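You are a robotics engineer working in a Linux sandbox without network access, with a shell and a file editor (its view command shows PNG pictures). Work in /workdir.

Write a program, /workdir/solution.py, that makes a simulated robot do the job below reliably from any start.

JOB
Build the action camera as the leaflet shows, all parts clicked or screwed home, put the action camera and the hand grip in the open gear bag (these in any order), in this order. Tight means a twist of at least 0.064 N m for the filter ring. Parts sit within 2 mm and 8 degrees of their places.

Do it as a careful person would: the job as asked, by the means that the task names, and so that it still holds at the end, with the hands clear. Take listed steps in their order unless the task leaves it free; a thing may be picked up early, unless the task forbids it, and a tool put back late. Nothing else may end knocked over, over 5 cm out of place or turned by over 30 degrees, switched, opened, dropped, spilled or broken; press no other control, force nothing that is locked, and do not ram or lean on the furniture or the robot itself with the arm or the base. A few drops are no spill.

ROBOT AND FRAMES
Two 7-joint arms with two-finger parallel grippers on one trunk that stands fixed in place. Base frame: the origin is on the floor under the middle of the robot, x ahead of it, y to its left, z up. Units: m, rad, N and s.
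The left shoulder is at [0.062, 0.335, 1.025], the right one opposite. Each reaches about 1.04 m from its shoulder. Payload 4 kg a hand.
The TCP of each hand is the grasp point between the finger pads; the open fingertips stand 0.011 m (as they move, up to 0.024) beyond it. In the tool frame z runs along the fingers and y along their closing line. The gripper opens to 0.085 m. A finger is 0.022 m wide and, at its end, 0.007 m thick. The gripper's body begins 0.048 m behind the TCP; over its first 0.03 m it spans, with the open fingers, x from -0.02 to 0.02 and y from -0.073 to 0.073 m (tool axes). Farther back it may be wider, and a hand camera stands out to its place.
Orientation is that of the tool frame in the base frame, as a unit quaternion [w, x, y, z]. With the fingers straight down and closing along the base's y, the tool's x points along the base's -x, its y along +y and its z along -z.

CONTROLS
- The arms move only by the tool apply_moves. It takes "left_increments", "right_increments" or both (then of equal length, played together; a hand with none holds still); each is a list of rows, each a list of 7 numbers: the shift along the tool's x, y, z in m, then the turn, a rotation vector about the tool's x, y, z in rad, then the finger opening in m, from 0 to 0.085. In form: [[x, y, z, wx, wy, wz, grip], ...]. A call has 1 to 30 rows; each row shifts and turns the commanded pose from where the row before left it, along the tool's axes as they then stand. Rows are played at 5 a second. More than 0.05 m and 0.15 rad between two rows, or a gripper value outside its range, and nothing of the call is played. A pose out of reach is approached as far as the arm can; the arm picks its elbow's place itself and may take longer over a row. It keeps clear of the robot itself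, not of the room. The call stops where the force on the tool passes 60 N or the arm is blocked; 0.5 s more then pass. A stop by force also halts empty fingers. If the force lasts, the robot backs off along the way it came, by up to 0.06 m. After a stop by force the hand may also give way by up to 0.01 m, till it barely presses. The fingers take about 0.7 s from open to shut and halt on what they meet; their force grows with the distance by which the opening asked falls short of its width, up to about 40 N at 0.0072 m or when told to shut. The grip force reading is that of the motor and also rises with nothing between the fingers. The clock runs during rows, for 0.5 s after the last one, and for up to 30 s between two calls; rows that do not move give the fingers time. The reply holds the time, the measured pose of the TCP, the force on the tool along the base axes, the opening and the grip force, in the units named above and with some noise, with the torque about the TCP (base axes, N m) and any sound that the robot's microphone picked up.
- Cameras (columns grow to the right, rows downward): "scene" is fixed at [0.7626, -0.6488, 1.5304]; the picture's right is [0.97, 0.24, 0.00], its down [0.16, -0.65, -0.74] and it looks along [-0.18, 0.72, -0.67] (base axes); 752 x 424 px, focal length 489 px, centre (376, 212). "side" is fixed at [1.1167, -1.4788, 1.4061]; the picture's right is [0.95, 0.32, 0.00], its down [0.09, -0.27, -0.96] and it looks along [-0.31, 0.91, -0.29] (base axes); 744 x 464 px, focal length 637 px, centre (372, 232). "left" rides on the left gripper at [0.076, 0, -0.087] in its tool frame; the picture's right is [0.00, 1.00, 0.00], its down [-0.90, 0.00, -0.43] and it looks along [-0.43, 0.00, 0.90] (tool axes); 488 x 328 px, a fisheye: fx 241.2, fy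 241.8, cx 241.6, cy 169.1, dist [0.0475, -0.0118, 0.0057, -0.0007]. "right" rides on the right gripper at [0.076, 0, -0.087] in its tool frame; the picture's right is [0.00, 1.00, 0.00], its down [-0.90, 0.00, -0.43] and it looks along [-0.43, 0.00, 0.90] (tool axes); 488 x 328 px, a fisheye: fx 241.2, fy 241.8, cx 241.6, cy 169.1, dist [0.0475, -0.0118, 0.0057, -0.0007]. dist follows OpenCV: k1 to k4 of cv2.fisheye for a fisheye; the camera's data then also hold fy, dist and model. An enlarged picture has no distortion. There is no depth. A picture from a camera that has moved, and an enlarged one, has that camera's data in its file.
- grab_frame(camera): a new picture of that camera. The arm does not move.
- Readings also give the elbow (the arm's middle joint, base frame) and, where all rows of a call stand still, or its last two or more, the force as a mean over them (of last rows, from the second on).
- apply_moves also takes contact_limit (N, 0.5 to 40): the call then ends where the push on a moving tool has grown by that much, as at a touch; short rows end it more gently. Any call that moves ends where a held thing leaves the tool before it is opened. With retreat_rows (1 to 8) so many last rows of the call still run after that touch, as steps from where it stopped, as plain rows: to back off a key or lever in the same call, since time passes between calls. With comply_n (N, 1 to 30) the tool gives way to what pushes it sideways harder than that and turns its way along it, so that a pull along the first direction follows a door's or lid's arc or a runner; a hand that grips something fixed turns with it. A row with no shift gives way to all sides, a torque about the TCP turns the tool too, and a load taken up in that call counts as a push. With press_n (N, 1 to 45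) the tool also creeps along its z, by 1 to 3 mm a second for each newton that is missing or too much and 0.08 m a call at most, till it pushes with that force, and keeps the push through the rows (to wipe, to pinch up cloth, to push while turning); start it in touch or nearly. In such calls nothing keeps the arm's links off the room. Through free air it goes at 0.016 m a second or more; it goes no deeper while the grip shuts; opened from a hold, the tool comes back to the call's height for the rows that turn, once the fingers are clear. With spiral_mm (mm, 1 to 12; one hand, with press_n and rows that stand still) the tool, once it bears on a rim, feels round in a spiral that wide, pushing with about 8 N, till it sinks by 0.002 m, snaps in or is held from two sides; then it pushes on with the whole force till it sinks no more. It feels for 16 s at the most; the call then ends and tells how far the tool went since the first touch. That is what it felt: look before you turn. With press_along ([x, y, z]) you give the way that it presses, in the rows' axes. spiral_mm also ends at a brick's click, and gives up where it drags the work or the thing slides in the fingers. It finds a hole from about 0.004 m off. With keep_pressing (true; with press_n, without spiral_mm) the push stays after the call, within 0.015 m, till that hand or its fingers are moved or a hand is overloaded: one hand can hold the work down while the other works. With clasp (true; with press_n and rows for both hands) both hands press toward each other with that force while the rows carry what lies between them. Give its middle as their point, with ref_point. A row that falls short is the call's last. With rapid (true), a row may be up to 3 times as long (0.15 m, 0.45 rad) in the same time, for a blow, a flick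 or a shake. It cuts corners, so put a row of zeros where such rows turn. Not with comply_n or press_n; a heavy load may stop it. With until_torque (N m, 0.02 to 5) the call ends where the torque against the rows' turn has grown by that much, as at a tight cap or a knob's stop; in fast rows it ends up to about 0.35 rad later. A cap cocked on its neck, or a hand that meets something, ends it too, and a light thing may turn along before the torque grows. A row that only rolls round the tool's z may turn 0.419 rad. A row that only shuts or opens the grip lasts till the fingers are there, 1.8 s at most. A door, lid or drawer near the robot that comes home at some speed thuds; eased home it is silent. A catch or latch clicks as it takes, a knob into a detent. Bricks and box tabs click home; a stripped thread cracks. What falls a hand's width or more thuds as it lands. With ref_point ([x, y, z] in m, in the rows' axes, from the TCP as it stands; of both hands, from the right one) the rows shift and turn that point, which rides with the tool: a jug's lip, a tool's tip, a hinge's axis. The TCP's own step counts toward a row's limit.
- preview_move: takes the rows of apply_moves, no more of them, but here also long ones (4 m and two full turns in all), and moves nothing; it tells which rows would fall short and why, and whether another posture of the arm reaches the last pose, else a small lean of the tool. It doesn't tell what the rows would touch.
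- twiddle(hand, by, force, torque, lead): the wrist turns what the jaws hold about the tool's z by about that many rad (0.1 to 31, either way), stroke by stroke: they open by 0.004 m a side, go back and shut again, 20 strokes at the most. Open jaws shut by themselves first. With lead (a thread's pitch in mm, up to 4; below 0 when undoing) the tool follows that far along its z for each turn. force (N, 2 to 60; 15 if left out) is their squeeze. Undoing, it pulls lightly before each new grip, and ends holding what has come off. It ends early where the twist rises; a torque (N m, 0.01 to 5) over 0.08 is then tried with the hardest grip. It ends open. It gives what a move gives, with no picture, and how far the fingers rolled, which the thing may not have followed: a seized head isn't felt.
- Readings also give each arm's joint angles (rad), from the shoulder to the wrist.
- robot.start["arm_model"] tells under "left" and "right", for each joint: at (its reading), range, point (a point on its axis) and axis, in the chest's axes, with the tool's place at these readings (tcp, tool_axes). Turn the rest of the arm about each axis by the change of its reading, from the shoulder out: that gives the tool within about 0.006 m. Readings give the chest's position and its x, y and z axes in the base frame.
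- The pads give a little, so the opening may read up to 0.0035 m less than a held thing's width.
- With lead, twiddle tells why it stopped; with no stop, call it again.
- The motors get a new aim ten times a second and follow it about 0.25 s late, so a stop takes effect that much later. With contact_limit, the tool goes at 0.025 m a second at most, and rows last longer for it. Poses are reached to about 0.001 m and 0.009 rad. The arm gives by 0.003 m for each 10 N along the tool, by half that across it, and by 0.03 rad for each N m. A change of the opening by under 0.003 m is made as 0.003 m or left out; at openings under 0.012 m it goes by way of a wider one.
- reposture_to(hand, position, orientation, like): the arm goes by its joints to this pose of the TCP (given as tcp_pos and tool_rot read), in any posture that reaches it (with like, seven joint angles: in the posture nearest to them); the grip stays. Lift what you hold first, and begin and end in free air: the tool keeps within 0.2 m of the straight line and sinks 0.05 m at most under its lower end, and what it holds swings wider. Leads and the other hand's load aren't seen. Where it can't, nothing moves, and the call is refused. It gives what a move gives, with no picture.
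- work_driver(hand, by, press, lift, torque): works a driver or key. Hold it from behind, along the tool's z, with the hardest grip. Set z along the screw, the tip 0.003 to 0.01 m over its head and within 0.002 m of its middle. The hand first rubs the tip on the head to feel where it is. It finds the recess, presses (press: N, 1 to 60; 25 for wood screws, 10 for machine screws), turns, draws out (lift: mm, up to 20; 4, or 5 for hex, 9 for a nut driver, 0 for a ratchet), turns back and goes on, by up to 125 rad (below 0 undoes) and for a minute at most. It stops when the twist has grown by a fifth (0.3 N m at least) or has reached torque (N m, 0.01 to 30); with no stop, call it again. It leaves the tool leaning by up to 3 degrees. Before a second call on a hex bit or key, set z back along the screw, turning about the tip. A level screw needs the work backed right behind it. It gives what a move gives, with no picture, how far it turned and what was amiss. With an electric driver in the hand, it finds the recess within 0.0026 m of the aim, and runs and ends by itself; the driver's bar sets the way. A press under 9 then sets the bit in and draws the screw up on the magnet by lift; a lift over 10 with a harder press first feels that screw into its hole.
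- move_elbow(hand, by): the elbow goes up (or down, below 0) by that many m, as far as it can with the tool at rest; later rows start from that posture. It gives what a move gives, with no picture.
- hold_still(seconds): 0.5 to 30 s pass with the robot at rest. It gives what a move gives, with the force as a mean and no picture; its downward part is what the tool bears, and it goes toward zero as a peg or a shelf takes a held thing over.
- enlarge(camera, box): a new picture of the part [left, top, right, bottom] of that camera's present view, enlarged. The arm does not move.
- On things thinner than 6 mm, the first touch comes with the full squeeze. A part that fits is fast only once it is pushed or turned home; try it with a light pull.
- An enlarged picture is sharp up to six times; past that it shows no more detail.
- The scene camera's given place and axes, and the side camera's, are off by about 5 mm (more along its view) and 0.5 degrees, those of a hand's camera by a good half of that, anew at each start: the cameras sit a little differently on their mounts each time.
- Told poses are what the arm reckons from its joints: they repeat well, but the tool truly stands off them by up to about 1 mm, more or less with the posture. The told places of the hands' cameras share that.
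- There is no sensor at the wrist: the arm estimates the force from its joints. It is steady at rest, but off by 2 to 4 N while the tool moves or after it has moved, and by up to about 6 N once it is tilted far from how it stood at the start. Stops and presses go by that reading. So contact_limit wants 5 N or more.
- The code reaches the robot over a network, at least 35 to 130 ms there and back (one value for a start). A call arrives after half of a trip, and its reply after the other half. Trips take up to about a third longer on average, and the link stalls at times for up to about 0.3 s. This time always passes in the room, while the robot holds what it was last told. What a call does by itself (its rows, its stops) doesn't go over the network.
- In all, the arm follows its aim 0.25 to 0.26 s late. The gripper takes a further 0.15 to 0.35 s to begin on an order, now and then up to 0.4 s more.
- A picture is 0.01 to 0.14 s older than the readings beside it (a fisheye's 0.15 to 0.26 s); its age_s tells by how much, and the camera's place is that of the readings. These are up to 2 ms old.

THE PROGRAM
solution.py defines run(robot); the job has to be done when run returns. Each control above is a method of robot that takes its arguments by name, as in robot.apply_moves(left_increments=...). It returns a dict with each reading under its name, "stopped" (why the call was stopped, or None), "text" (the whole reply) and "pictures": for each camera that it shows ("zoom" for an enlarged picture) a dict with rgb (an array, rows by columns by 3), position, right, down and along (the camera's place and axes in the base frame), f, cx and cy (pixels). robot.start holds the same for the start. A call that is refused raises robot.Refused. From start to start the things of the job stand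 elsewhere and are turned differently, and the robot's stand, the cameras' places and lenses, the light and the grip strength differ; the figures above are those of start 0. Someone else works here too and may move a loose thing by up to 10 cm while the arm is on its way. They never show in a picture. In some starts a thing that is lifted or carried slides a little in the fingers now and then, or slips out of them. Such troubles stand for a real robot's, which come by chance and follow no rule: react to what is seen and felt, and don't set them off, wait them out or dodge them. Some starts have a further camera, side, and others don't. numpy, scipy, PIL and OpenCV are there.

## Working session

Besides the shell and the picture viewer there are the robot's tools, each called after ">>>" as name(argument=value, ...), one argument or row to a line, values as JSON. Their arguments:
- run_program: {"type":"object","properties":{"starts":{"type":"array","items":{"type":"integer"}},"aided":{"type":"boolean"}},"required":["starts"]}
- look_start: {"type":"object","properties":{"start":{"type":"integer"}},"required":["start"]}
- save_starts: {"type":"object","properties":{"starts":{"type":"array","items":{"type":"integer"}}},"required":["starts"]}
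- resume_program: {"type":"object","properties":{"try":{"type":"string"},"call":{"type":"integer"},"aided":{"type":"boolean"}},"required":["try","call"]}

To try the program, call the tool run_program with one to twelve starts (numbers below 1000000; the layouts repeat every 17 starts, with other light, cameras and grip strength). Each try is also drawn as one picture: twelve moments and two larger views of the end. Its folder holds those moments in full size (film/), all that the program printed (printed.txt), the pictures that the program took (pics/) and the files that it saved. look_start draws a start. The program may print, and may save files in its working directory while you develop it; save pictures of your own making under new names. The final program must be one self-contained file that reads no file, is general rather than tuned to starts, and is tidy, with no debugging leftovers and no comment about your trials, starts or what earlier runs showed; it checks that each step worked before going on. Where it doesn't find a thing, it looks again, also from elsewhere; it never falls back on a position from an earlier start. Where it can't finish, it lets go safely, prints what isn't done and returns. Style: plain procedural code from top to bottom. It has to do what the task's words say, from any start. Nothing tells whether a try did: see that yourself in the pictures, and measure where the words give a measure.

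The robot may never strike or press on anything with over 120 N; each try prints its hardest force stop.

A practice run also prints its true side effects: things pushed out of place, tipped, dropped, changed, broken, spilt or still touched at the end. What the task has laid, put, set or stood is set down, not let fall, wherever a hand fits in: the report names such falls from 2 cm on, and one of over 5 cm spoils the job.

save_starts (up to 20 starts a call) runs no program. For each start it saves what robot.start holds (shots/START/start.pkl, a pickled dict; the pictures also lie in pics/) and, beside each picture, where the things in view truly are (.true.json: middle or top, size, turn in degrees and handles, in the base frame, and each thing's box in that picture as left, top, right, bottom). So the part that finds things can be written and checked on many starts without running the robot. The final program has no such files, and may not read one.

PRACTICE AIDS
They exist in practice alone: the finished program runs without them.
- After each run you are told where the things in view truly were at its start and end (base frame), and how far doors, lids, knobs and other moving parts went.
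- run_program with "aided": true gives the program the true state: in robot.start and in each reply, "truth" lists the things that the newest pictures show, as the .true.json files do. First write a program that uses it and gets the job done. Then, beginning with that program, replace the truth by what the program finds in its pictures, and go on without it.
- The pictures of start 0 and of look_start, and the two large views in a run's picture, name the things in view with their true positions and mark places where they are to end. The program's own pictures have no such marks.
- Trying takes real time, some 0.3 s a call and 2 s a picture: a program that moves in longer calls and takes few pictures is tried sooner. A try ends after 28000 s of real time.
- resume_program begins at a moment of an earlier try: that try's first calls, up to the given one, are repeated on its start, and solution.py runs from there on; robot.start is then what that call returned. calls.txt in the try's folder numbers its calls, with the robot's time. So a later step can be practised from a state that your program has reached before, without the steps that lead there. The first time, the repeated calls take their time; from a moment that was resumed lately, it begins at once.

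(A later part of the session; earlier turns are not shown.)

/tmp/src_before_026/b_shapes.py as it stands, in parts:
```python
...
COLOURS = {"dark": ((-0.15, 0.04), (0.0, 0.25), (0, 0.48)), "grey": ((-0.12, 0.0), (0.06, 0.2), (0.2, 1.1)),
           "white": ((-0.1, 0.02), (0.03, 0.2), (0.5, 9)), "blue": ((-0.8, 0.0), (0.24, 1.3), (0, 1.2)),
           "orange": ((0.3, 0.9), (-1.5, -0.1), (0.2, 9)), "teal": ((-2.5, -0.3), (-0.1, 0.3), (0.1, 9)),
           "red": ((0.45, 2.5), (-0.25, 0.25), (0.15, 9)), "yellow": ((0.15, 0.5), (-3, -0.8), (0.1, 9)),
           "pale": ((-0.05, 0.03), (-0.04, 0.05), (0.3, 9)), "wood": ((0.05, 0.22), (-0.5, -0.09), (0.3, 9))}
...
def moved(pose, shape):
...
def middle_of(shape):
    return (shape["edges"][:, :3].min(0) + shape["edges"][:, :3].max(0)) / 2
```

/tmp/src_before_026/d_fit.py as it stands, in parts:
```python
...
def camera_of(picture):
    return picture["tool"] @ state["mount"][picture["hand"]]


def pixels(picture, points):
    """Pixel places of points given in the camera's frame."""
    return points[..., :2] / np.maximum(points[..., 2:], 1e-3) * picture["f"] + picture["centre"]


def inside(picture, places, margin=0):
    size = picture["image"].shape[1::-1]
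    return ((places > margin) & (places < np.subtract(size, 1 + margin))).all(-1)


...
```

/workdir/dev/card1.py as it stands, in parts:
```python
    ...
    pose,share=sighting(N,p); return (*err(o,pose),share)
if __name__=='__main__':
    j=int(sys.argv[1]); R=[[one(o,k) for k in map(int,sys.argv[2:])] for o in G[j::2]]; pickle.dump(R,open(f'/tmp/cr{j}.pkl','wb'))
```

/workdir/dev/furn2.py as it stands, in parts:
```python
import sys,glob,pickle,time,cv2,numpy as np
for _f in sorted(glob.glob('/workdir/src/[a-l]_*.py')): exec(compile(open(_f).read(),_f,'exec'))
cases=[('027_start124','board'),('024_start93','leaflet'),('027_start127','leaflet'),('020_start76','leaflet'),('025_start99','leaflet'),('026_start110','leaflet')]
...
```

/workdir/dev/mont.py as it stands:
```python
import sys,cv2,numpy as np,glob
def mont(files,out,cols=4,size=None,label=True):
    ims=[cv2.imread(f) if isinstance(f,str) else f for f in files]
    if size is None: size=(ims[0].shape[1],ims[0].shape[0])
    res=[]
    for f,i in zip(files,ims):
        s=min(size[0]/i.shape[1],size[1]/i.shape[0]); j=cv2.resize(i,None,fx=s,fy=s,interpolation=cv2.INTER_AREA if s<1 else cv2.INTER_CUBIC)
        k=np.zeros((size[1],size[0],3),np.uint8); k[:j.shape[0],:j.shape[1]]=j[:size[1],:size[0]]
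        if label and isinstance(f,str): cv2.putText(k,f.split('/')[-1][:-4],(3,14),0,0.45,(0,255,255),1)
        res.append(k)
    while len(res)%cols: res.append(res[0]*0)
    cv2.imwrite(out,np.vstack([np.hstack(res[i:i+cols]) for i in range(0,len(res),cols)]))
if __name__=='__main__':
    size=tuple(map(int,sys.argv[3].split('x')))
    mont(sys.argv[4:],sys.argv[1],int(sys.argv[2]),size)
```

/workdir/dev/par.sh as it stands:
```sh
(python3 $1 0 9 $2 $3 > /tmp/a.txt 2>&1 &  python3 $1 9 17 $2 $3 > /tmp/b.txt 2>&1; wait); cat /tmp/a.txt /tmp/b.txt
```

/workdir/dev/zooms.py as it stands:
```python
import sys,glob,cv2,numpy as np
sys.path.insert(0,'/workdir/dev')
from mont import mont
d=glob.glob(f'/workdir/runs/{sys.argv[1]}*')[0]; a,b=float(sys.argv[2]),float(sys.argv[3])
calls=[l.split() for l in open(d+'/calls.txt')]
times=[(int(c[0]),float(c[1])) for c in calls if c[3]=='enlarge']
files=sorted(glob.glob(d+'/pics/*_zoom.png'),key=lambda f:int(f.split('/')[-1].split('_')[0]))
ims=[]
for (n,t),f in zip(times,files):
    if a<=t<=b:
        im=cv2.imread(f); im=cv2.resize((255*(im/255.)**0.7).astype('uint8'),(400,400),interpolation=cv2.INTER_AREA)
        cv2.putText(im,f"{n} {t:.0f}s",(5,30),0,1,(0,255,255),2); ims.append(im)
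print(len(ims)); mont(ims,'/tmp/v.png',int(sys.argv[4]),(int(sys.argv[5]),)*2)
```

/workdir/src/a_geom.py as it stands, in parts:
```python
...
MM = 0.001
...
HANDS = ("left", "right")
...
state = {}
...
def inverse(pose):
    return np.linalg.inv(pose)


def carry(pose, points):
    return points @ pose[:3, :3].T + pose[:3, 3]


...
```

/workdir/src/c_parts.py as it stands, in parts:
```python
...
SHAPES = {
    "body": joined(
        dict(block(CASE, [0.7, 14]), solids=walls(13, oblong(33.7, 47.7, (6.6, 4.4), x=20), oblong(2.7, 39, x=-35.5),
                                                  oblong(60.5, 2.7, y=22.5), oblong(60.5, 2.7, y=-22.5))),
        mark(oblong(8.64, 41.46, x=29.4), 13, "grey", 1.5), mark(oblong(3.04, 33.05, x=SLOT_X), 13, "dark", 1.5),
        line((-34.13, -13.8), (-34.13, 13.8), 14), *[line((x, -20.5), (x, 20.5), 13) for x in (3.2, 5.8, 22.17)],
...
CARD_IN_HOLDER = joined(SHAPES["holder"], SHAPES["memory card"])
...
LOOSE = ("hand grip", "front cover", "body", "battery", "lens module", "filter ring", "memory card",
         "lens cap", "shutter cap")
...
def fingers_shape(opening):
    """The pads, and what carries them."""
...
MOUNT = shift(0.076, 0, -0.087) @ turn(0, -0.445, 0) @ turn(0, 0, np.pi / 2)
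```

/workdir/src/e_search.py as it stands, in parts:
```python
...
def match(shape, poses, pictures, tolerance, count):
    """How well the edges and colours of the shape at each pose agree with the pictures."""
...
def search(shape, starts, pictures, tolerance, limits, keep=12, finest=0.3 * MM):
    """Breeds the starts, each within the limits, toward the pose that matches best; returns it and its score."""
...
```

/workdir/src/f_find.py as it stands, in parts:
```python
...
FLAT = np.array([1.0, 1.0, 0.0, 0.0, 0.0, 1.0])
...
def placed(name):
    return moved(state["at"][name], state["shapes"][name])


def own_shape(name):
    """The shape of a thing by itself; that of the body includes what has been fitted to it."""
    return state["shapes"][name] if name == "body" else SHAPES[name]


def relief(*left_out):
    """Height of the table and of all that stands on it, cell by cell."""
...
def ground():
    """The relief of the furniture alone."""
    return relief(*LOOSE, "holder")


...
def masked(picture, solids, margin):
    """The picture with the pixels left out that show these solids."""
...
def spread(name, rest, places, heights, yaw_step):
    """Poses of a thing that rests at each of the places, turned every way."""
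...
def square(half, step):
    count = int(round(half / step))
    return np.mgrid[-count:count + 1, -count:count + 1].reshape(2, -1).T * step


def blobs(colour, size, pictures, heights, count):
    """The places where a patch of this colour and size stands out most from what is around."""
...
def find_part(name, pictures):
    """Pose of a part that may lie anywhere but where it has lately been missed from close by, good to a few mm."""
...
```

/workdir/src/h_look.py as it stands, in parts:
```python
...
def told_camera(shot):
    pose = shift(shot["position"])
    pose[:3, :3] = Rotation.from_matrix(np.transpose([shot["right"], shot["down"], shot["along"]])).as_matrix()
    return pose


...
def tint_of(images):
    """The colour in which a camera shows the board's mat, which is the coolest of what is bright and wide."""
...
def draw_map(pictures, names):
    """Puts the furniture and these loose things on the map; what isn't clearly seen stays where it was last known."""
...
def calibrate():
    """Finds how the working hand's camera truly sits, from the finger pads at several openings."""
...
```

>>> run_program(
  starts=[1155,2156,3157,4158,5159,6160,7161,8162,9163,10164,11165,12166],
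)

```text
start 1155: the program ran to its end; ended at 927 s after 468 calls; force stops 0; side effects: none; picture: runs/035_start1155/film.png
truly, at the start (base frame, m): action camera middle [0.547, -0.073, 0.756], turned -175.0 degrees; memory card middle [0.576, 0.053, 0.761], turned -45.0 degrees; camera battery middle [0.387, -0.012, 0.752], turned -96.0 degrees; lens module middle [0.67, -0.006, 0.767], turned -111.0 degrees; front cover middle [0.718, -0.109, 0.76], turned 140.0 degrees; filter ring middle [0.654, -0.179, 0.754], turned -104.0 degrees; lens cap middle [0.726, -0.231, 0.754], turned -45.0 degrees; shutter cap middle [0.739, -0.189, 0.753], turned 35.0 degrees; open gear bag middle [0.69, 0.315, 0.794]; hand grip middle [0.412, 0.101, 0.789], turned 147.0 degrees
truly, at the end (base frame, m): action camera middle [0.691, 0.319, 0.748], turned -134.0 degrees; memory card middle [0.671, 0.299, 0.757], turned -134.0 degrees; camera battery middle [0.681, 0.31, 0.757], turned -134.0 degrees; lens module middle [0.702, 0.33, 0.763], turned -134.0 degrees; front cover middle [0.691, 0.319, 0.766], turned -134.0 degrees; filter ring middle [0.702, 0.33, 0.778], turned -71.0 degrees; lens cap middle [0.702, 0.33, 0.781], turned 114.0 degrees; shutter cap middle [0.677, 0.305, 0.777], turned 106.0 degrees; open gear bag middle [0.69, 0.315, 0.794]; hand grip middle [0.657, 0.353, 0.79], turned -124.0 degrees; cabin door lever middle [0.644, 0.66, 1.021], turned to -0.0 degrees (shut 0.0, open 40.0)
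truly, parts that move: cabin door lever turns from 0 (shut) to 40 (open) degrees: -0 at the start, -0 to -0 on the way, -0 at the end
lens cap: the lens cap slipped out of the fingers
done

start 2156: the program ran to its end; ended at 976 s after 490 calls; force stops 0; side effects: none; picture: runs/035_start2156/film.png
truly, at the start (base frame, m): action camera middle [0.682, -0.066, 0.756], turned -61.0 degrees; memory card middle [0.576, 0.053, 0.761], turned -45.0 degrees; camera battery middle [0.507, 0.206, 0.752], turned 124.0 degrees; lens module middle [0.647, 0.03, 0.767], turned -136.0 degrees; front cover middle [0.75, -0.134, 0.76], turned -45.0 degrees; filter ring middle [0.661, -0.166, 0.754], turned -45.0 degrees; lens cap middle [0.711, -0.219, 0.754], turned -145.0 degrees; shutter cap middle [0.62, 0.002, 0.753], turned 142.0 degrees; open gear bag middle [0.69, 0.315, 0.794]; hand grip middle [0.52, 0.057, 0.798], turned -78.0 degrees; small work board middle [0.636, -0.071, 0.749], turned -45.0 degrees
truly, at the end (base frame, m): action camera middle [0.691, 0.316, 0.748], turned 45.0 degrees; memory card middle [0.712, 0.337, 0.757], turned -135.0 degrees; camera battery middle [0.701, 0.326, 0.757], turned 44.0 degrees; lens module middle [0.68, 0.305, 0.763], turned -137.0 degrees; front cover middle [0.691, 0.316, 0.766], turned 45.0 degrees; filter ring middle [0.68, 0.305, 0.778], turned -28.0 degrees; lens cap middle [0.68, 0.305, 0.781], turned 2.0 degrees; shutter cap middle [0.705, 0.33, 0.777], turned -32.0 degrees; open gear bag middle [0.69, 0.315, 0.794]; hand grip middle [0.655, 0.351, 0.79], turned 1.0 degrees; cabin door lever middle [0.644, 0.66, 1.021], turned to -0.0 degrees (shut 0.0, open 40.0)
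truly, parts that move: cabin door lever turns from 0 (shut) to 40 (open) degrees: -0 at the start, -0 to -0 on the way, -0 at the end
done

start 3157: the program ran to its end; ended at 1050 s after 554 calls; force stops 0; side effects: none; picture: runs/035_start3157/film.png
truly, at the start (base frame, m): action camera middle [0.575, -0.159, 0.756], turned -85.0 degrees; memory card middle [0.541, 0.018, 0.761], turned -45.0 degrees; camera battery middle [0.334, 0.013, 0.752], turned -71.0 degrees; lens module middle [0.689, -0.07, 0.767], turned 80.0 degrees; front cover middle [0.753, -0.22, 0.76], turned 120.0 degrees; filter ring middle [0.587, -0.041, 0.754], turned -153.0 degrees; lens cap middle [0.691, -0.267, 0.754], turned -45.0 degrees; shutter cap middle [0.648, -0.178, 0.753], turned -77.0 degrees; open gear bag middle [0.654, 0.28, 0.794]; hand grip middle [0.435, -0.071, 0.798], turned -159.0 degrees; small work board middle [0.601, -0.106, 0.749], turned -45.0 degrees
truly, at the end (base frame, m): action camera middle [0.652, 0.279, 0.748], turned -136.0 degrees; memory card middle [0.63, 0.259, 0.757], turned -136.0 degrees; camera battery middle [0.643, 0.269, 0.757], turned -136.0 degrees; lens module middle [0.663, 0.29, 0.763], turned 44.0 degrees; front cover middle [0.652, 0.279, 0.766], turned -136.0 degrees; filter ring middle [0.663, 0.29, 0.778], turned -132.0 degrees; lens cap middle [0.663, 0.29, 0.781], turned 81.0 degrees; shutter cap middle [0.638, 0.265, 0.777], turned -29.0 degrees; open gear bag middle [0.654, 0.28, 0.794]; hand grip middle [0.62, 0.312, 0.79], turned -124.0 degrees; cabin door lever middle [0.608, 0.624, 1.021], turned to -0.0 degrees (shut 0.0, open 40.0); cabin door middle [0.404, 0.828, 0.999],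 turned to 0.0 degrees (shut 0.0, open 100.0)
truly, parts that move: cabin door lever turns from 0 (shut) to 40 (open) degrees: -0 at the start, -0 to -0 on the way, -0 at the end; cabin door turns from 0 (shut) to 100 (open) degrees: 0 at the start, 0 to 0 on the way, 0 at the end
hand grip: the hand grip slipped out of the fingers
hand grip: the hand grip slipped out of the fingers
done

start 4158: the program ran to its end; ended at 845 s after 440 calls; force stops 0; side effects: none; picture: runs/035_start4158/film.png
truly, at the start (base frame, m): action camera middle [0.446, -0.054, 0.756], turned 122.0 degrees; memory card middle [0.545, 0.08, 0.761], turned -90.0 degrees; camera battery middle [0.349, 0.092, 0.752], turned -150.0 degrees; lens module middle [0.575, 0.02, 0.767], turned 24.0 degrees; front cover middle [0.535, -0.175, 0.76], turned -90.0 degrees; filter ring middle [0.475, -0.162, 0.754], turned -136.0 degrees; lens cap middle [0.465, -0.234, 0.754], turned 17.0 degrees; shutter cap middle [0.532, -0.045, 0.753], turned 151.0 degrees; open gear bag middle [0.81, 0.185, 0.794]; hand grip middle [0.458, 0.221, 0.789], turned -173.0 degrees; small work board middle [0.5, -0.05, 0.749], turned -90.0 degrees
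truly, at the end (base frame, m): action camera middle [0.811, 0.186, 0.748], turned 0.0 degrees; memory card middle [0.84, 0.187, 0.757], turned -180.0 degrees; camera battery middle [0.825, 0.186, 0.757], turned -180.0 degrees; lens module middle [0.796, 0.186, 0.763], turned 0.0 degrees; front cover middle [0.811, 0.186, 0.766], turned 1.0 degrees; filter ring middle [0.796, 0.186, 0.778], turned -146.0 degrees; lens cap middle [0.796, 0.186, 0.781], turned 82.0 degrees; shutter cap middle [0.831, 0.186, 0.777], turned -167.0 degrees; open gear bag middle [0.81, 0.185, 0.794]; hand grip middle [0.822, 0.131, 0.79], turned -68.0 degrees
truly, parts that move: cabin door lever turns from 0 (shut) to 40 (open) degrees: -0 at the start, -0 to -0 on the way, -0 at the end
front cover: the front cover slipped out of the fingers
done

start 5159: the program ran to its end; ended at 999 s after 496 calls; force stops 0; side effects: none; picture: runs/035_start5159/film.png
truly, at the start (base frame, m): action camera middle [0.668, -0.1, 0.756], turned -72.0 degrees; memory card middle [0.612, 0.018, 0.761], turned -45.0 degrees; camera battery middle [0.489, 0.052, 0.761], turned -58.0 degrees; lens module middle [0.599, -0.186, 0.764], turned 52.0 degrees; front cover middle [0.785, -0.17, 0.76], turned -45.0 degrees; filter ring middle [0.706, -0.173, 0.754], turned 120.0 degrees; lens cap middle [0.762, -0.267, 0.754], turned -45.0 degrees; shutter cap middle [0.707, -0.239, 0.753], turned 13.0 degrees; open gear bag middle [0.725, 0.28, 0.794]; hand grip middle [0.474, -0.108, 0.789], turned -17.0 degrees
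truly, at the end (base frame, m): action camera middle [0.731, 0.285, 0.748], turned -136.0 degrees; memory card middle [0.71, 0.264, 0.757], turned -136.0 degrees; camera battery middle [0.721, 0.275, 0.757], turned 44.0 degrees; lens module middle [0.742, 0.296, 0.763], turned -136.0 degrees; front cover middle [0.731, 0.285, 0.766], turned -135.0 degrees; filter ring middle [0.742, 0.296, 0.778], turned 48.0 degrees; lens cap middle [0.742, 0.296, 0.781], turned -13.0 degrees; shutter cap middle [0.717, 0.271, 0.777], turned 40.0 degrees; open gear bag middle [0.725, 0.28, 0.794]; hand grip middle [0.692, 0.316, 0.79], turned -55.0 degrees; cabin door lever middle [0.679, 0.624, 1.021], turned to -0.0 degrees (shut 0.0, open 40.0)
truly, parts that move: cabin door lever turns from 0 (shut) to 40 (open) degrees: -0 at the start, -0 to -0 on the way, -0 at the end
done

start 6160: the program ran to its end; ended at 933 s after 486 calls; force stops 0; side effects: none; picture: runs/035_start6160/film.png
truly, at the start (base frame, m): action camera middle [0.648, -0.139, 0.756], turned 45.0 degrees; memory card middle [0.612, 0.019, 0.761], turned -44.0 degrees; camera battery middle [0.46, 0.047, 0.758], turned 77.0 degrees; lens module middle [0.551, -0.096, 0.767], turned -76.0 degrees; front cover middle [0.788, -0.166, 0.76], turned -44.0 degrees; filter ring middle [0.7, -0.199, 0.754], turned -44.0 degrees; lens cap middle [0.766, -0.263, 0.754], turned -44.0 degrees; shutter cap middle [0.678, -0.068, 0.753], turned 135.0 degrees; open gear bag middle [0.725, 0.28, 0.794]; hand grip middle [0.537, 0.049, 0.798], turned 30.0 degrees
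truly, at the end (base frame, m): action camera middle [0.732, 0.291, 0.748], turned 43.0 degrees; memory card middle [0.753, 0.311, 0.757], turned -137.0 degrees; camera battery middle [0.743, 0.3, 0.757], turned 43.0 degrees; lens module middle [0.721, 0.28, 0.763], turned -137.0 degrees; front cover middle [0.732, 0.291, 0.766], turned 43.0 degrees; filter ring middle [0.721, 0.28, 0.778], turned -29.0 degrees; lens cap middle [0.721, 0.28, 0.781], turned 104.0 degrees; shutter cap middle [0.747, 0.305, 0.777], turned -4.0 degrees; open gear bag middle [0.725, 0.28, 0.794]; hand grip middle [0.693, 0.317, 0.79], turned 52.0 degrees; cabin door lever middle [0.679, 0.624, 1.021], turned to -0.0 degrees (shut 0.0, open 40.0)
truly, parts that move: cabin door lever turns from 0 (shut) to 40 (open) degrees: -0 at the start, -0 to -0 on the way, -0 at the end
done

start 7161: the program ran to its end; ended at 888 s after 475 calls; force stops 0; side effects: none; picture: runs/035_start7161/film.png
truly, at the start (base frame, m): action camera middle [0.541, -0.101, 0.756], turned 25.0 degrees; memory card middle [0.541, 0.018, 0.761], turned -45.0 degrees; camera battery middle [0.605, 0.081, 0.752], turned 81.0 degrees; lens module middle [0.63, -0.029, 0.767], turned 55.0 degrees; front cover middle [0.714, -0.17, 0.76], turned -45.0 degrees; filter ring middle [0.626, -0.202, 0.754], turned -45.0 degrees; lens cap middle [0.699, -0.262, 0.754], turned -9.0 degrees; shutter cap middle [0.624, -0.091, 0.753], turned 178.0 degrees; open gear bag middle [0.654, 0.28, 0.794]; hand grip middle [0.393, -0.088, 0.789], turned -30.0 degrees; small work board middle [0.601, -0.106, 0.749], turned -45.0 degrees
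truly, at the end (base frame, m): action camera middle [0.658, 0.281, 0.748], turned 45.0 degrees; memory card middle [0.678, 0.302, 0.757], turned -135.0 degrees; camera battery middle [0.668, 0.291, 0.757], turned -135.0 degrees; lens module middle [0.647, 0.27, 0.763], turned 44.0 degrees; front cover middle [0.658, 0.281, 0.766], turned 45.0 degrees; filter ring middle [0.647, 0.27, 0.778], turned -27.0 degrees; lens cap middle [0.647, 0.27, 0.781], turned -178.0 degrees; shutter cap middle [0.672, 0.295, 0.777], turned 5.0 degrees; open gear bag middle [0.654, 0.28, 0.794]; hand grip middle [0.621, 0.316, 0.79], turned 71.0 degrees; cabin door lever middle [0.608, 0.624, 1.021], turned to -0.0 degrees (shut 0.0, open 40.0); cabin door middle [0.404, 0.828, 0.999], turned to 0.0 degrees (shut 0.0, open 100.0)
truly, parts that move: cabin door lever turns from 0 (shut) to 40 (open) degrees: -0 at the start, -0 to -0 on the way, -0 at the end; cabin door turns from 0 (shut) to 100 (open) degrees: 0 at the start, 0 to 0 on the way, 0 at the end
lens cap: the fingers missed the lens cap
done

start 8162: the program ran to its end; ended at 718 s after 405 calls; force stops 0; side effects: none; picture: runs/035_start8162/film.png
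truly, at the start (base frame, m): action camera middle [0.362, -0.054, 0.756], turned -18.0 degrees; memory card middle [0.445, 0.08, 0.761], turned -90.0 degrees; camera battery middle [0.392, 0.087, 0.761], turned 6.0 degrees; lens module middle [0.476, 0.023, 0.767], turned 171.0 degrees; front cover middle [0.417, -0.207, 0.76], turned 95.0 degrees; filter ring middle [0.34, -0.175, 0.754], turned 20.0 degrees; lens cap middle [0.413, -0.132, 0.754], turned 87.0 degrees; shutter cap middle [0.431, -0.035, 0.753], turned 165.0 degrees; open gear bag middle [0.71, 0.185, 0.794]; hand grip middle [0.55, 0.129, 0.789], turned 17.0 degrees; small work board middle [0.4, -0.05, 0.749], turned -90.0 degrees; camera leaflet middle [0.724, -0.146, 0.873], turned -88.0 degrees
truly, at the end (base frame, m): action camera middle [0.711, 0.186, 0.748], turned -1.0 degrees; memory card middle [0.739, 0.185, 0.757], turned -1.0 degrees; camera battery middle [0.725, 0.186, 0.757], turned -1.0 degrees; lens module middle [0.696, 0.186, 0.763], turned 179.0 degrees; front cover middle [0.711, 0.186, 0.766], turned -1.0 degrees; filter ring middle [0.696, 0.186, 0.778], turned 64.0 degrees; lens cap middle [0.696, 0.186, 0.781], turned 123.0 degrees; shutter cap middle [0.731, 0.185, 0.777], turned -153.0 degrees; open gear bag middle [0.71, 0.185, 0.794]; hand grip middle [0.714, 0.237, 0.79], turned 55.0 degrees
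truly, parts that move: cabin door lever turns from 0 (shut) to 40 (open) degrees: -0 at the start, -0 to -0 on the way, -0 at the end
done

start 9163: the program ran to its end; ended at 1034 s after 527 calls; force stops 0; side effects: none; picture: runs/035_start9163/film.png
truly, at the start (base frame, m): action camera middle [0.629, -0.033, 0.756], turned 123.0 degrees; memory card middle [0.541, 0.088, 0.761], turned -45.0 degrees; camera battery middle [0.531, 0.244, 0.752], turned 129.0 degrees; lens module middle [0.704, 0.006, 0.766], turned -73.0 degrees; front cover middle [0.754, -0.132, 0.76], turned 141.0 degrees; filter ring middle [0.626, -0.131, 0.754], turned -45.0 degrees; lens cap middle [0.691, -0.196, 0.754], turned -45.0 degrees; shutter cap middle [0.572, -0.094, 0.753], turned -160.0 degrees; open gear bag middle [0.654, 0.35, 0.794]; hand grip middle [0.429, 0.061, 0.798], turned 2.0 degrees
truly, at the end (base frame, m): action camera middle [0.659, 0.354, 0.748], turned -133.0 degrees; memory card middle [0.638, 0.332, 0.757], turned 47.0 degrees; camera battery middle [0.649, 0.343, 0.757], turned -133.0 degrees; lens module middle [0.669, 0.365, 0.763], turned -135.0 degrees; front cover middle [0.659, 0.354, 0.766], turned -134.0 degrees; filter ring middle [0.669, 0.365, 0.778], turned -10.0 degrees; lens cap middle [0.669, 0.365, 0.781], turned 98.0 degrees; shutter cap middle [0.645, 0.339, 0.777], turned 56.0 degrees; open gear bag middle [0.654, 0.35, 0.794]; hand grip middle [0.618, 0.386, 0.79], turned 109.0 degrees; cabin door lever middle [0.608, 0.695, 1.021], turned to -0.0 degrees (shut 0.0, open 40.0)
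truly, parts that move: cabin door lever turns from 0 (shut) to 40 (open) degrees: -0 at the start, -0 to -0 on the way, -0 at the end
memory card: the memory card slipped out of the fingers
done

start 10164: the program ran to its end; ended at 757 s after 410 calls; force stops 0; side effects: none; picture: runs/035_start10164/film.png
truly, at the start (base frame, m): action camera middle [0.544, -0.144, 0.756], turned 59.0 degrees; memory card middle [0.576, -0.018, 0.761], turned -45.0 degrees; camera battery middle [0.419, -0.095, 0.752], turned 73.0 degrees; lens module middle [0.677, -0.116, 0.767], turned 69.0 degrees; front cover middle [0.728, -0.197, 0.76], turned 59.0 degrees; filter ring middle [0.661, -0.237, 0.754], turned -45.0 degrees; lens cap middle [0.746, -0.299, 0.754], turned -103.0 degrees; shutter cap middle [0.617, -0.127, 0.753], turned -38.0 degrees; open gear bag middle [0.69, 0.244, 0.794]; hand grip middle [0.505, 0.107, 0.789], turned 81.0 degrees
truly, at the end (base frame, m): action camera middle [0.691, 0.245, 0.748], turned 44.0 degrees; memory card middle [0.712, 0.266, 0.757], turned 44.0 degrees; camera battery middle [0.701, 0.255, 0.757], turned 44.0 degrees; lens module middle [0.68, 0.234, 0.763], turned 43.0 degrees; front cover middle [0.691, 0.245, 0.766], turned 44.0 degrees; filter ring middle [0.68, 0.234, 0.778], turned -13.0 degrees; lens cap middle [0.68, 0.234, 0.781], turned 41.0 degrees; shutter cap middle [0.705, 0.259, 0.777], turned -16.0 degrees; open gear bag middle [0.69, 0.244, 0.794]; hand grip middle [0.652, 0.288, 0.79], turned 91.0 degrees; cabin door lever middle [0.644, 0.589, 1.021], turned to -0.0 degrees (shut 0.0, open 40.0); cabin door middle [0.439, 0.793, 0.999], turned to 0.0 degrees (shut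 0.0, open 100.0)
truly, parts that move: cabin door lever turns from 0 (shut) to 40 (open) degrees: -0 at the start, -0 to -0 on the way, -0 at the end; cabin door turns from 0 (shut) to 100 (open) degrees: 0 at the start, 0 to 0 on the way, 0 at the end
done

start 11165: the program ran to its end; ended at 839 s after 474 calls; force stops 0; side effects: none; picture: runs/035_start11165/film.png
truly, at the start (base frame, m): action camera middle [0.652, -0.055, 0.756], turned -138.0 degrees; memory card middle [0.576, 0.053, 0.761], turned -45.0 degrees; camera battery middle [0.667, 0.124, 0.752], turned -100.0 degrees; lens module middle [0.52, -0.078, 0.767], turned -72.0 degrees; front cover middle [0.75, -0.134, 0.76], turned -45.0 degrees; filter ring middle [0.661, -0.166, 0.754], turned -45.0 degrees; lens cap middle [0.726, -0.231, 0.754], turned -45.0 degrees; shutter cap middle [0.687, -0.213, 0.753], turned -128.0 degrees; open gear bag middle [0.69, 0.315, 0.794]; hand grip middle [0.457, 0.05, 0.798], turned -78.0 degrees
truly, at the end (base frame, m): action camera middle [0.694, 0.316, 0.748], turned -136.0 degrees; memory card middle [0.674, 0.297, 0.757], turned -136.0 degrees; camera battery middle [0.684, 0.306, 0.757], turned 44.0 degrees; lens module middle [0.705, 0.327, 0.763], turned -136.0 degrees; front cover middle [0.694, 0.316, 0.766], turned -135.0 degrees; filter ring middle [0.705, 0.327, 0.778], turned -28.0 degrees; lens cap middle [0.705, 0.327, 0.781], turned 76.0 degrees; shutter cap middle [0.68, 0.302, 0.777], turned 79.0 degrees; open gear bag middle [0.69, 0.315, 0.794]; hand grip middle [0.661, 0.347, 0.79], turned 4.0 degrees; cabin door lever middle [0.644, 0.66, 1.021], turned to -0.0 degrees (shut 0.0, open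 40.0)
truly, parts that move: cabin door lever turns from 0 (shut) to 40 (open) degrees: -0 at the start, -0 to -0 on the way, -0 at the end
done

start 12166: the program ran to its end; ended at 1407 s after 675 calls; force stops 0; side effects: none; picture: runs/035_start12166/film.png
truly, at the start (base frame, m): action camera middle [0.652, -0.044, 0.756], turned -45.0 degrees; memory card middle [0.606, 0.094, 0.761], turned -45.0 degrees; camera battery middle [0.664, 0.13, 0.747], turned 37.0 degrees; lens module middle [0.685, 0.013, 0.767], turned -37.0 degrees; front cover middle [0.779, -0.093, 0.76], turned -45.0 degrees; filter ring middle [0.699, -0.098, 0.754], turned -18.0 degrees; lens cap middle [0.756, -0.19, 0.754], turned -45.0 degrees; shutter cap middle [0.747, -0.142, 0.753], turned -166.0 degrees; open gear bag middle [0.725, 0.35, 0.794]; hand grip middle [0.584, 0.129, 0.798], turned 146.0 degrees
truly, at the end (base frame, m): action camera middle [0.728, 0.35, 0.748], turned -135.0 degrees; memory card middle [0.707, 0.328, 0.757], turned -135.0 degrees; camera battery middle [0.719, 0.34, 0.757], turned -135.0 degrees; lens module middle [0.739, 0.361, 0.763], turned -135.0 degrees; front cover middle [0.728, 0.35, 0.766], turned -134.0 degrees; filter ring middle [0.739, 0.361, 0.778], turned -70.0 degrees; lens cap middle [0.739, 0.361, 0.781], turned 9.0 degrees; shutter cap middle [0.714, 0.335, 0.777], turned -132.0 degrees; open gear bag middle [0.725, 0.35, 0.794]; hand grip middle [0.691, 0.387, 0.79], turned -89.0 degrees
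truly, parts that move: cabin door lever turns from 0 (shut) to 40 (open) degrees: -0 at the start, -0 to -0 on the way, -0 at the end
shutter cap: the shutter cap isn't where it was seen
shutter cap: the shutter cap isn't where it was seen
shutter cap: the shutter cap isn't where it was seen
shutter cap: the shutter cap isn't where it was seen
shutter cap: the shutter cap isn't where it was seen
done
```

```bash
cd /workdir; ls runs/035_start12166/film; python3 dev/zooms.py 035_start12166 850 1075 6 260
```

```text
00_0s.png
01_56s.png
02_120s.png
03_172s.png
04_249s.png
05_355s.png
06_441s.png
07_610s.png
08_846s.png
09_1062s.png
10_1247s.png
11_1407s.png
34
```

View /tmp/v.png

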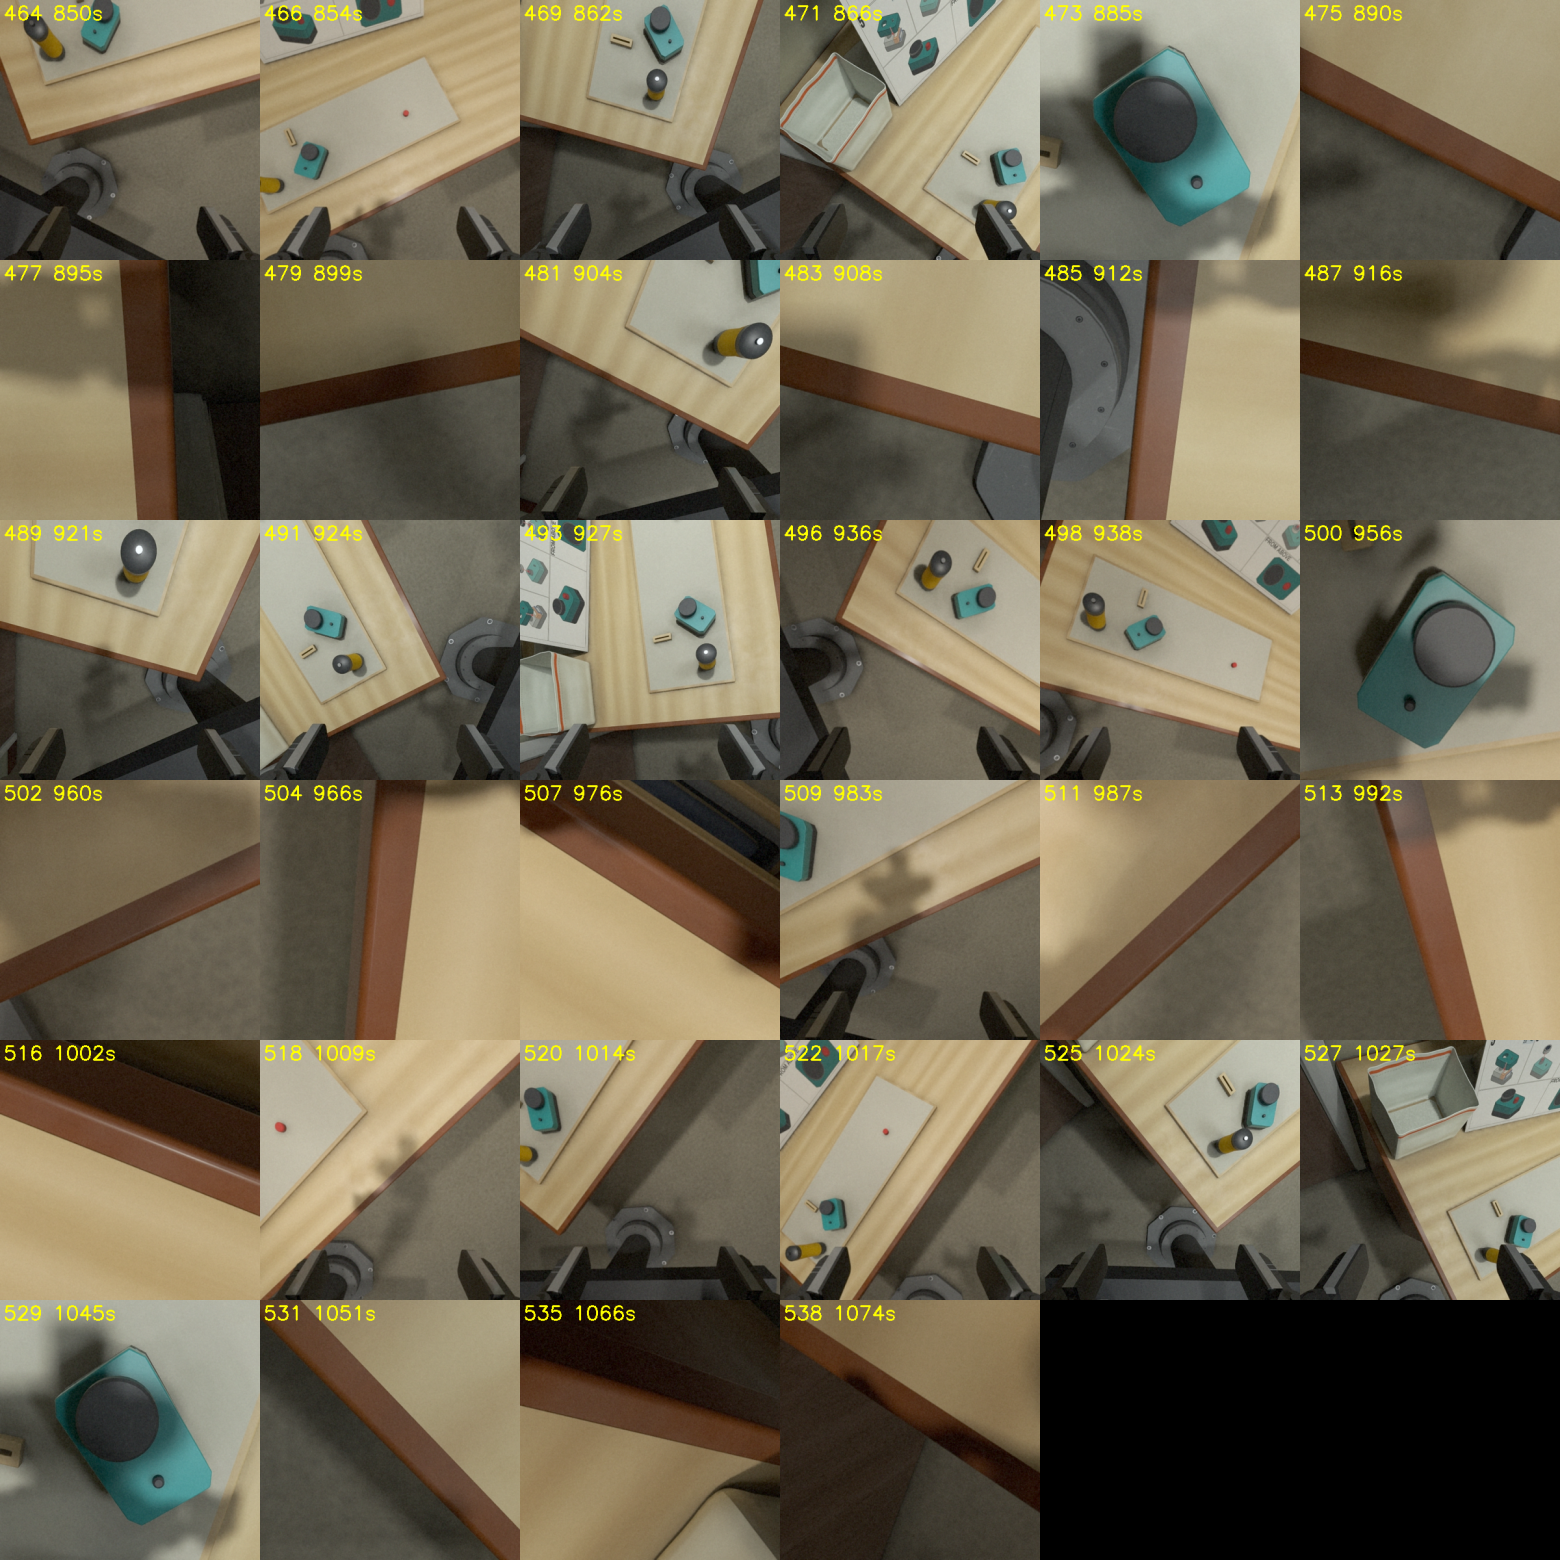

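```bash
cd /workdir; cp -r src /tmp/src_036_before; cat runs/035_start12166/pics/001_zoom.json; echo; head -c 600 runs/035_start12166/pics/000_right.json; echo; sed -n 1,40p runs/035_start12166/calls.txt | tr '\n' ';'; echo; head -c 400 runs/035_start12166/printed.txt; ls shots | tr '\n' ' '
```

```text
{"position": [0.336, -0.2042, 1.2209], "right": [0.0001, 1.0, 0.0009], "down": [0.9026, -0.0005, 0.4303], "along": [0.4303, 0.0007, -0.9026], "f": 241.2, "cx": 241.6, "cy": 169.1, "fy": 241.8, "dist": [0.0475, -0.0118, 0.0057, -0.0007], "model": "fisheye", "age_s": 0.215}
1 6.7 s apply_moves;2 7.8 s apply_moves;3 13.6 s apply_moves;4 13.7 s enlarge;5 16.9 s apply_moves;6 16.9 s enlarge;7 21.6 s apply_moves;8 25.6 s apply_moves;9 25.6 s enlarge;10 29.1 s apply_moves;11 29.1 s enlarge;12 50.2 s apply_moves;13 51.9 s apply_moves;14 53.3 s hold_still;15 53.3 s enlarge;16 54.6 s apply_moves;17 55.9 s hold_still;18 56.0 s enlarge;19 57.4 s apply_moves;20 58.7 s hold_still;21 58.8 s enlarge;22 60.0 s apply_moves;23 61.3 s hold_still;24 61.4 s enlarge;25 68.0 s apply_moves;26 74.8 s apply_moves;27 76.7 s apply_moves;28 78.2 s apply_moves;29 79.6 s hold_still;30 79.7 s enlarge;31 80.9 s apply_moves;32 82.2 s hold_still;33 82.3 s enlarge;34 83.5 s apply_moves;35 84.8 s hold_still;36 84.9 s enlarge;37 86.3 s apply_moves;38 87.7 s hold_still;39 87.7 s enlarge;40 120.3 s apply_moves;
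shutter cap: the shutter cap isn't where it was seen
shutter cap: the shutter cap isn't where it was seen
shutter cap: the shutter cap isn't where it was seen
shutter cap: the shutter cap isn't where it was seen
shutter cap: the shutter cap isn't where it was seen
done
0 1 10 11 12 13 14 15 16 2 3 4 5 6 7 8 9 cat: runs/035_start12166/pics/001_zoom.json: No such file or directory
```

```bash
cd /workdir; ls runs/035_start12166/pics | sed -n 7,14p; ls runs/035_start12166/pics | grep -c json; ls runs/027_start119/pics | grep -c json; cat dev/collect.py | head -30; cat dev/v4.py | head -40
```

```text
000_side.json
000_side.png
006_zoom.json
006_zoom.png
008_zoom.json
008_zoom.png
012_zoom.json
012_zoom.png
194
179

import pickle
REC=[]
def ask(method, **args):
    reply = getattr(state["robot"], method)(**args)
    if "left_tcp_pos" in reply:
        state["reading"] = reply
    return reply
def tcp(hand):
    w, x, y, z = state["reading"][hand + "_tool_rot"]
    return shift(state["reading"][hand + "_tcp_pos"]) @ turn(Rotation.from_quat([x, y, z, w]).as_rotvec())
def rows_through(start, poses, opening):
    rows = []
    for pose in poses:
        step = inverse(start) @ pose
        rows.append([float(v) for v in (*step[:3, 3], *rotvec_of(step), opening)])
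        start = pose
    return rows
def go(hand, goal, opening=None):
    if opening is not None: state['open'][hand]=opening
    poses=between(hand,state['aim'][hand],goal)
    rows=rows_through(state['aim'][hand],poses+[goal],state['open'][hand])
    for i in range(0,len(rows),30):
        r=ask('apply_moves',**{hand+'_increments':rows[i:i+30]})
        if r['stopped']: print('STOP',r['stopped']); break
    state['aim'][hand]=goal
    e=np.linalg.norm(tcp(hand)[:3,3]-goal[:3,3])
    if e>0.003 or r['stopped']:
        print('short',hand,round(e,4),np.round(posture(hand,goal),2),r[hand+'_joint angles']); state['aim'][hand]=tcp(hand)
MOUNT=shift(0.076,0,-0.087)@turn(0,-np.radians(25.5),0)@turn(0,0,np.pi/2)
__name__='x'; exec(open('/workdir/dev/v3.py').read())
acc=0;n=0; OWN={}
for run in RUNS:
    R,T=load(run)
    for p in [r for r in R if r['tag']=='orbit' or 'action' in r['tag']]:
        P=true_pose(T['action camera']); p['free']=np.ones(p['image'].shape[:2],bool)
        c=search(BODY,starts_round(P,0.009,0.0015),[p],0.0015,np.array([3,3,8,10,10,50])*MM)
        o,q=fit1(BODY,c[0],[p]); OWN[p['file']]=o
        im=rectify(p,o@shift(0,0,0.014),(42,28),20).astype(np.float32); acc=acc+np.log(im+8)-np.log(im+8)[80:-80,100:-100].mean(); n+=1; p.pop("distances")
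pickle.dump(OWN,open('/workdir/dev/own.pkl','wb'))
m=np.exp(acc/n); cv2.imwrite('/tmp/m.png',grid(m/m.max()*255,(42,28),20,0.7))
```

```bash
cd /workdir; cat > dev/surv.py <<'E'
import sys,glob,json,os,pickle,time,cv2,numpy as np
for _f in sorted(glob.glob(os.environ.get('SRC','/workdir/src')+'/[a-l]_*.py')): exec(compile(open(_f).read(),_f,'exec'))
np.set_printoptions(precision=3,suppress=True,linewidth=200)
TRUE={'body':'action camera','battery':'camera battery'}
def truth_of(run):
    k=int(run.split('start')[-1])%17; T={}
    for f in glob.glob(f'/workdir/shots/{k}/pics/*.true.json'):
        j=json.load(open(f))
        for t in (j if isinstance(j,list) else j.get('things',j.get('truth'))): T[t['name']]=np.array(t['centre'])
    return T
def zooms(run): return sorted(glob.glob(run+'/pics/*_zoom.png'),key=lambda f:int(f.split('/')[-1].split('_')[0]))
def load(f,hand,w=0.0853):
    shot=json.load(open(f[:-3]+'json')); rgb=cv2.imread(f)[...,::-1]
    image=cv2.GaussianBlur(rgb.astype(np.float32),(0,0),0.7)/state['tint'].get(hand,np.float32(1))
    tool=told_camera(shot)@inverse(MOUNT); blinds=moved(tool,fingers_shape(w))['solids']
    return masked(dict(hand=hand,tool=tool,f=shot['f'],centre=np.array([shot['cx'],shot['cy']])-0.5,image=image,blinds=blinds,free=np.ones(image.shape[:2],bool)),blinds,1.5*MM)
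def setup(run):
    state.clear(); state.update(tint={},mount={h:MOUNT for h in HANDS},at={},missed={n:[] for n in LOOSE},shapes=dict(SHAPES,**{'memory card':CARD_IN_HOLDER}),felt=[],fitted={},packed=[],held=None)
    Z=zooms(run); pics=[]
    for hand,fs in (('right',Z[:2]),('left',Z[2:4])):
        state['tint'][hand]=tint_of([load(f,hand)['image'] for f in fs]); pics+=[load(f,hand) for f in fs]
    cache='/tmp/surv_'+run.split('/')[-1]+'.pkl'
    if os.path.exists(cache): state['mount'],state['at']=pickle.load(open(cache,'rb'))
    else:
        state['at']['board']=np.eye(4)
        for hand,fs in (('left',Z[4:8]),('right',Z[8:12])):
            state['hand']=hand; it=iter(fs)
            globals().update(travel=lambda *a:0,ask=lambda *a,**k:0,set_fingers=lambda o:state.update(w=o+0.0003),reading=lambda n:state['w'],tcp=lambda:np.eye(4),photograph=lambda *a:load(next(it),hand,round(state['w'],4)))
            calibrate()
        state['at']={}; draw_map(pics,[]); pickle.dump((state['mount'],state['at']),open(cache,'wb'))
    for n in ('leaflet','bag'): pics=[masked(p,placed(n)['solids'],2*MM) for p in pics]
    return pics
def err(name,pose,T): return np.linalg.norm(carry(pose,middle_of(own_shape(name)))[:2]-T[TRUE.get(name,name)][:2])*1e3
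if __name__=='__main__':
    run=glob.glob('/workdir/runs/'+sys.argv[1]+'*')[0]; T=truth_of(run); pics=setup(run); print(state['tint'])
    for name in LOOSE:
        pose,score=find_part(name,pics)
        print(name,'%.2f'%score,'err %.0f'%err(name,pose,T),pose[:3,3],[round(float(match(state['shapes'][name],pose[None],[p],0.0007,400)[0]),2) for p in pics])
        if name=='shutter cap':
            c=T[name]; p2,s2=search(SHAPES[name],spread(name,np.eye(4),c[:2]+square(.012,.003),ground(),.35),pics,.002,FLAT*.005,finest=.8*MM)
            print(' true',s2,p2[:3,3],[round(float(match(SHAPES[name],p2[None],[p],0.0007,400)[0]),2) for p in pics])
            print((blobs(list(COLOURS).index('red'),.0136,pics,relief(name),7)),c)
            for p in pics:
                for q in (p2,pose):
                    u=pixels(p,carry(inverse(camera_of(p))@q,np.array([0,0,.008]))).astype(int)
                    if inside(p,u): v=p['image'][u[1]-2:u[1]+3,u[0]-2:u[0]+3].mean((0,1))+8; print('  ','true' if q is p2 else 'found',u,v,np.log(v/v[1]))
        state['at'][name]=pose
        if score>.25: pics=[masked(p,placed(name)['solids'],MM) for p in pics]
E
cd dev; python3 surv.py 035_start12166
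```

```text
{'right': array([1.05 , 1.   , 0.848], dtype=float32), 'left': array([0.985, 1.   , 0.898], dtype=float32)}
hand grip 0.61 err 3 [0.587 0.13  0.749] [0.0, 0.08, 0.29, 0.24]
front cover 0.60 err 1 [ 0.78  -0.093  0.749] [0.0, 0.43, 0.0, 0.17]
body 0.99 err 2 [ 0.654 -0.043  0.749] [0.22, 0.37, 0.01, 0.39]
battery 0.99 err 3 [0.676 0.139 0.748] [0.0, 0.24, 0.29, 0.46]
lens module 0.46 err 1 [0.686 0.013 0.749] [0.0, 0.25, 0.0, 0.21]
filter ring 0.66 err 1 [ 0.699 -0.097  0.749] [0.03, 0.59, 0.0, 0.04]
memory card 0.27 err 2 [0.608 0.094 0.749] [0.01, 0.14, 0.08, 0.03]
lens cap 0.67 err 1 [ 0.756 -0.189  0.749] [0.1, 0.57, 0.0, 0.0]
shutter cap 0.38 err 460 [0.436 0.192 0.747] [0.0, 0.0, 0.24, 0.14]
 true 0.3993070274591446 [ 0.747 -0.141  0.749] [0.0, 0.4, 0.0, 0.0]
[[ 0.568  0.332]
 [ 0.748 -0.14 ]
 [ 0.484 -0.116]
 [ 0.46   0.224]
 [ 0.412  0.176]
 [ 0.432  0.196]
 [ 0.448 -0.084]] [ 0.747 -0.142  0.753]
   true [272 211] [161.011  57.482  58.1  ] [1.03  0.    0.011]
   found [193 276] [79.026 50.008 37.836] [ 0.458  0.    -0.279]
   found [304 457] [83.106 52.136 38.79 ] [ 0.466  0.    -0.296]
```

```bash
cd /workdir/dev; cat > surv2.py <<'E'
__name__='x'; exec(open('/workdir/dev/surv.py').read())
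runs=sorted(sum([glob.glob(f'/workdir/runs/{b}_*') for b in ('027','032','034','035')],[]))[(sys.argv[1]!='0')::2]
OUT=[]
for run in runs:
    T=truth_of(run); pics=setup(run); row={}
    for name in LOOSE:
        pose,score=find_part(name,pics); e=err(name,pose,T)
        state['missed'][name]=[pose]; p2,s2=find_part(name,pics); state['missed'][name]=[]
        if err(name,p2,T)<e-15: (pose,score,e),(p2,s2)=(p2,s2,err(name,p2,T)),(pose,score)
        cols=[]
        if name=='shutter cap':
            for p in pics:
                for q in (pose,p2):
                    u=pixels(p,carry(inverse(camera_of(p))@q,middle_of(SHAPES[name]))).astype(int)
                    if inside(p,u,3) and p['free'][u[1],u[0]]: cols.append((q is pose,p['image'][u[1]-3:u[1]+4,u[0]-3:u[0]+4].reshape(-1,3)+8))
        row[name]=(score,e,s2,p2[:3,3],cols); state['at'][name]=pose
        if score>.25: pics=[masked(p,placed(name)['solids'],MM) for p in pics]
    OUT.append((run,row))
pickle.dump(OUT,open(f'/tmp/surv2_{sys.argv[1]}.pkl','wb'))
E
cat > surv3.py <<'E'
import pickle,numpy as np
np.set_printoptions(precision=2,suppress=True,linewidth=200)
O=pickle.load(open('/tmp/surv2_0.pkl','rb'))+pickle.load(open('/tmp/surv2_9.pkl','rb'))
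for n in O[0][1]:
    a=np.array([r[n][:3] for _,r in O]); m=a[:,0]-a[:,2]; k=np.argsort(m)[:3]
    print(n,len(a),'wrong',[O[i][0][-9:] for i in np.flatnonzero(a[:,1]>15)],'score min %.2f false max %.2f'%(a[:,0].min(),a[:,2].max()),'least margins',[(O[i][0].split('start')[1],round(m[i],2)) for i in k])
for t in (True,False):
    c=np.array([np.median(np.log(v/v[:,1:2]),0) for _,r in O for k,v in r['shutter cap'][4] if k==t]); c=c[c[:,0]>0.25]
    print(t,len(c),'r/g',np.percentile(c[:,0],(0,5,50,95,100)),'b/g',np.percentile(c[:,2],(0,5,50,95,100)))
E
time sh par.sh surv2.py; python3 surv3.py
```

```text
Still running in the background as job /tmp/bash_jobs.1000/4c39bd975ba8 (pid 13507).
```

```bash
cat /tmp/bash_jobs.1000/4c39bd975ba8/std*
```

```text
real	14m48.332s
user	28m21.912s
sys	0m25.733s
hand grip 48 wrong [] score min 0.21 false max 0.22 least margins [('141', np.float64(0.05)), ('124', np.float64(0.17)), ('143', np.float64(0.24))]
front cover 48 wrong ['start1155', '_start138'] score min 0.19 false max 0.19 least margins [('1155', np.float64(0.06)), ('121', np.float64(0.08)), ('138', np.float64(0.1))]
body 48 wrong ['_start124'] score min 0.35 false max 0.48 least margins [('124', np.float64(-0.07)), ('2156', np.float64(0.27)), ('121', np.float64(0.34))]
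battery 48 wrong [] score min 0.13 false max 0.41 least margins [('142', np.float64(-0.04)), ('124', np.float64(-0.02)), ('125', np.float64(0.05))]
lens module 48 wrong [] score min 0.08 false max 0.25 least margins [('136', np.float64(-0.01)), ('119', np.float64(0.0)), ('153', np.float64(0.01))]
filter ring 48 wrong [] score min 0.31 false max 0.34 least margins [('124', np.float64(0.24)), ('141', np.float64(0.38)), ('138', np.float64(0.41))]
memory card 48 wrong [] score min -0.04 false max 0.38 least margins [('124', np.float64(-0.1)), ('119', np.float64(0.01)), ('153', np.float64(0.04))]
lens cap 48 wrong [] score min 0.55 false max 0.52 least margins [('141', np.float64(0.06)), ('124', np.float64(0.09)), ('143', np.float64(0.1))]
shutter cap 48 wrong ['_start147', '_start124', '_start130', 'tart12166'] score min 0.25 false max 0.57 least margins [('130', np.float64(0.01)), ('12166', np.float64(0.01)), ('147', np.float64(0.06))]
True 112 r/g [0.43 0.56 0.95 1.19 1.2 ] b/g [-0.26 -0.13  0.01  0.05  0.06]
False 91 r/g [0.29 0.35 0.45 0.54 0.69] b/g [-0.53 -0.42 -0.24 -0.1  -0.  ]
```

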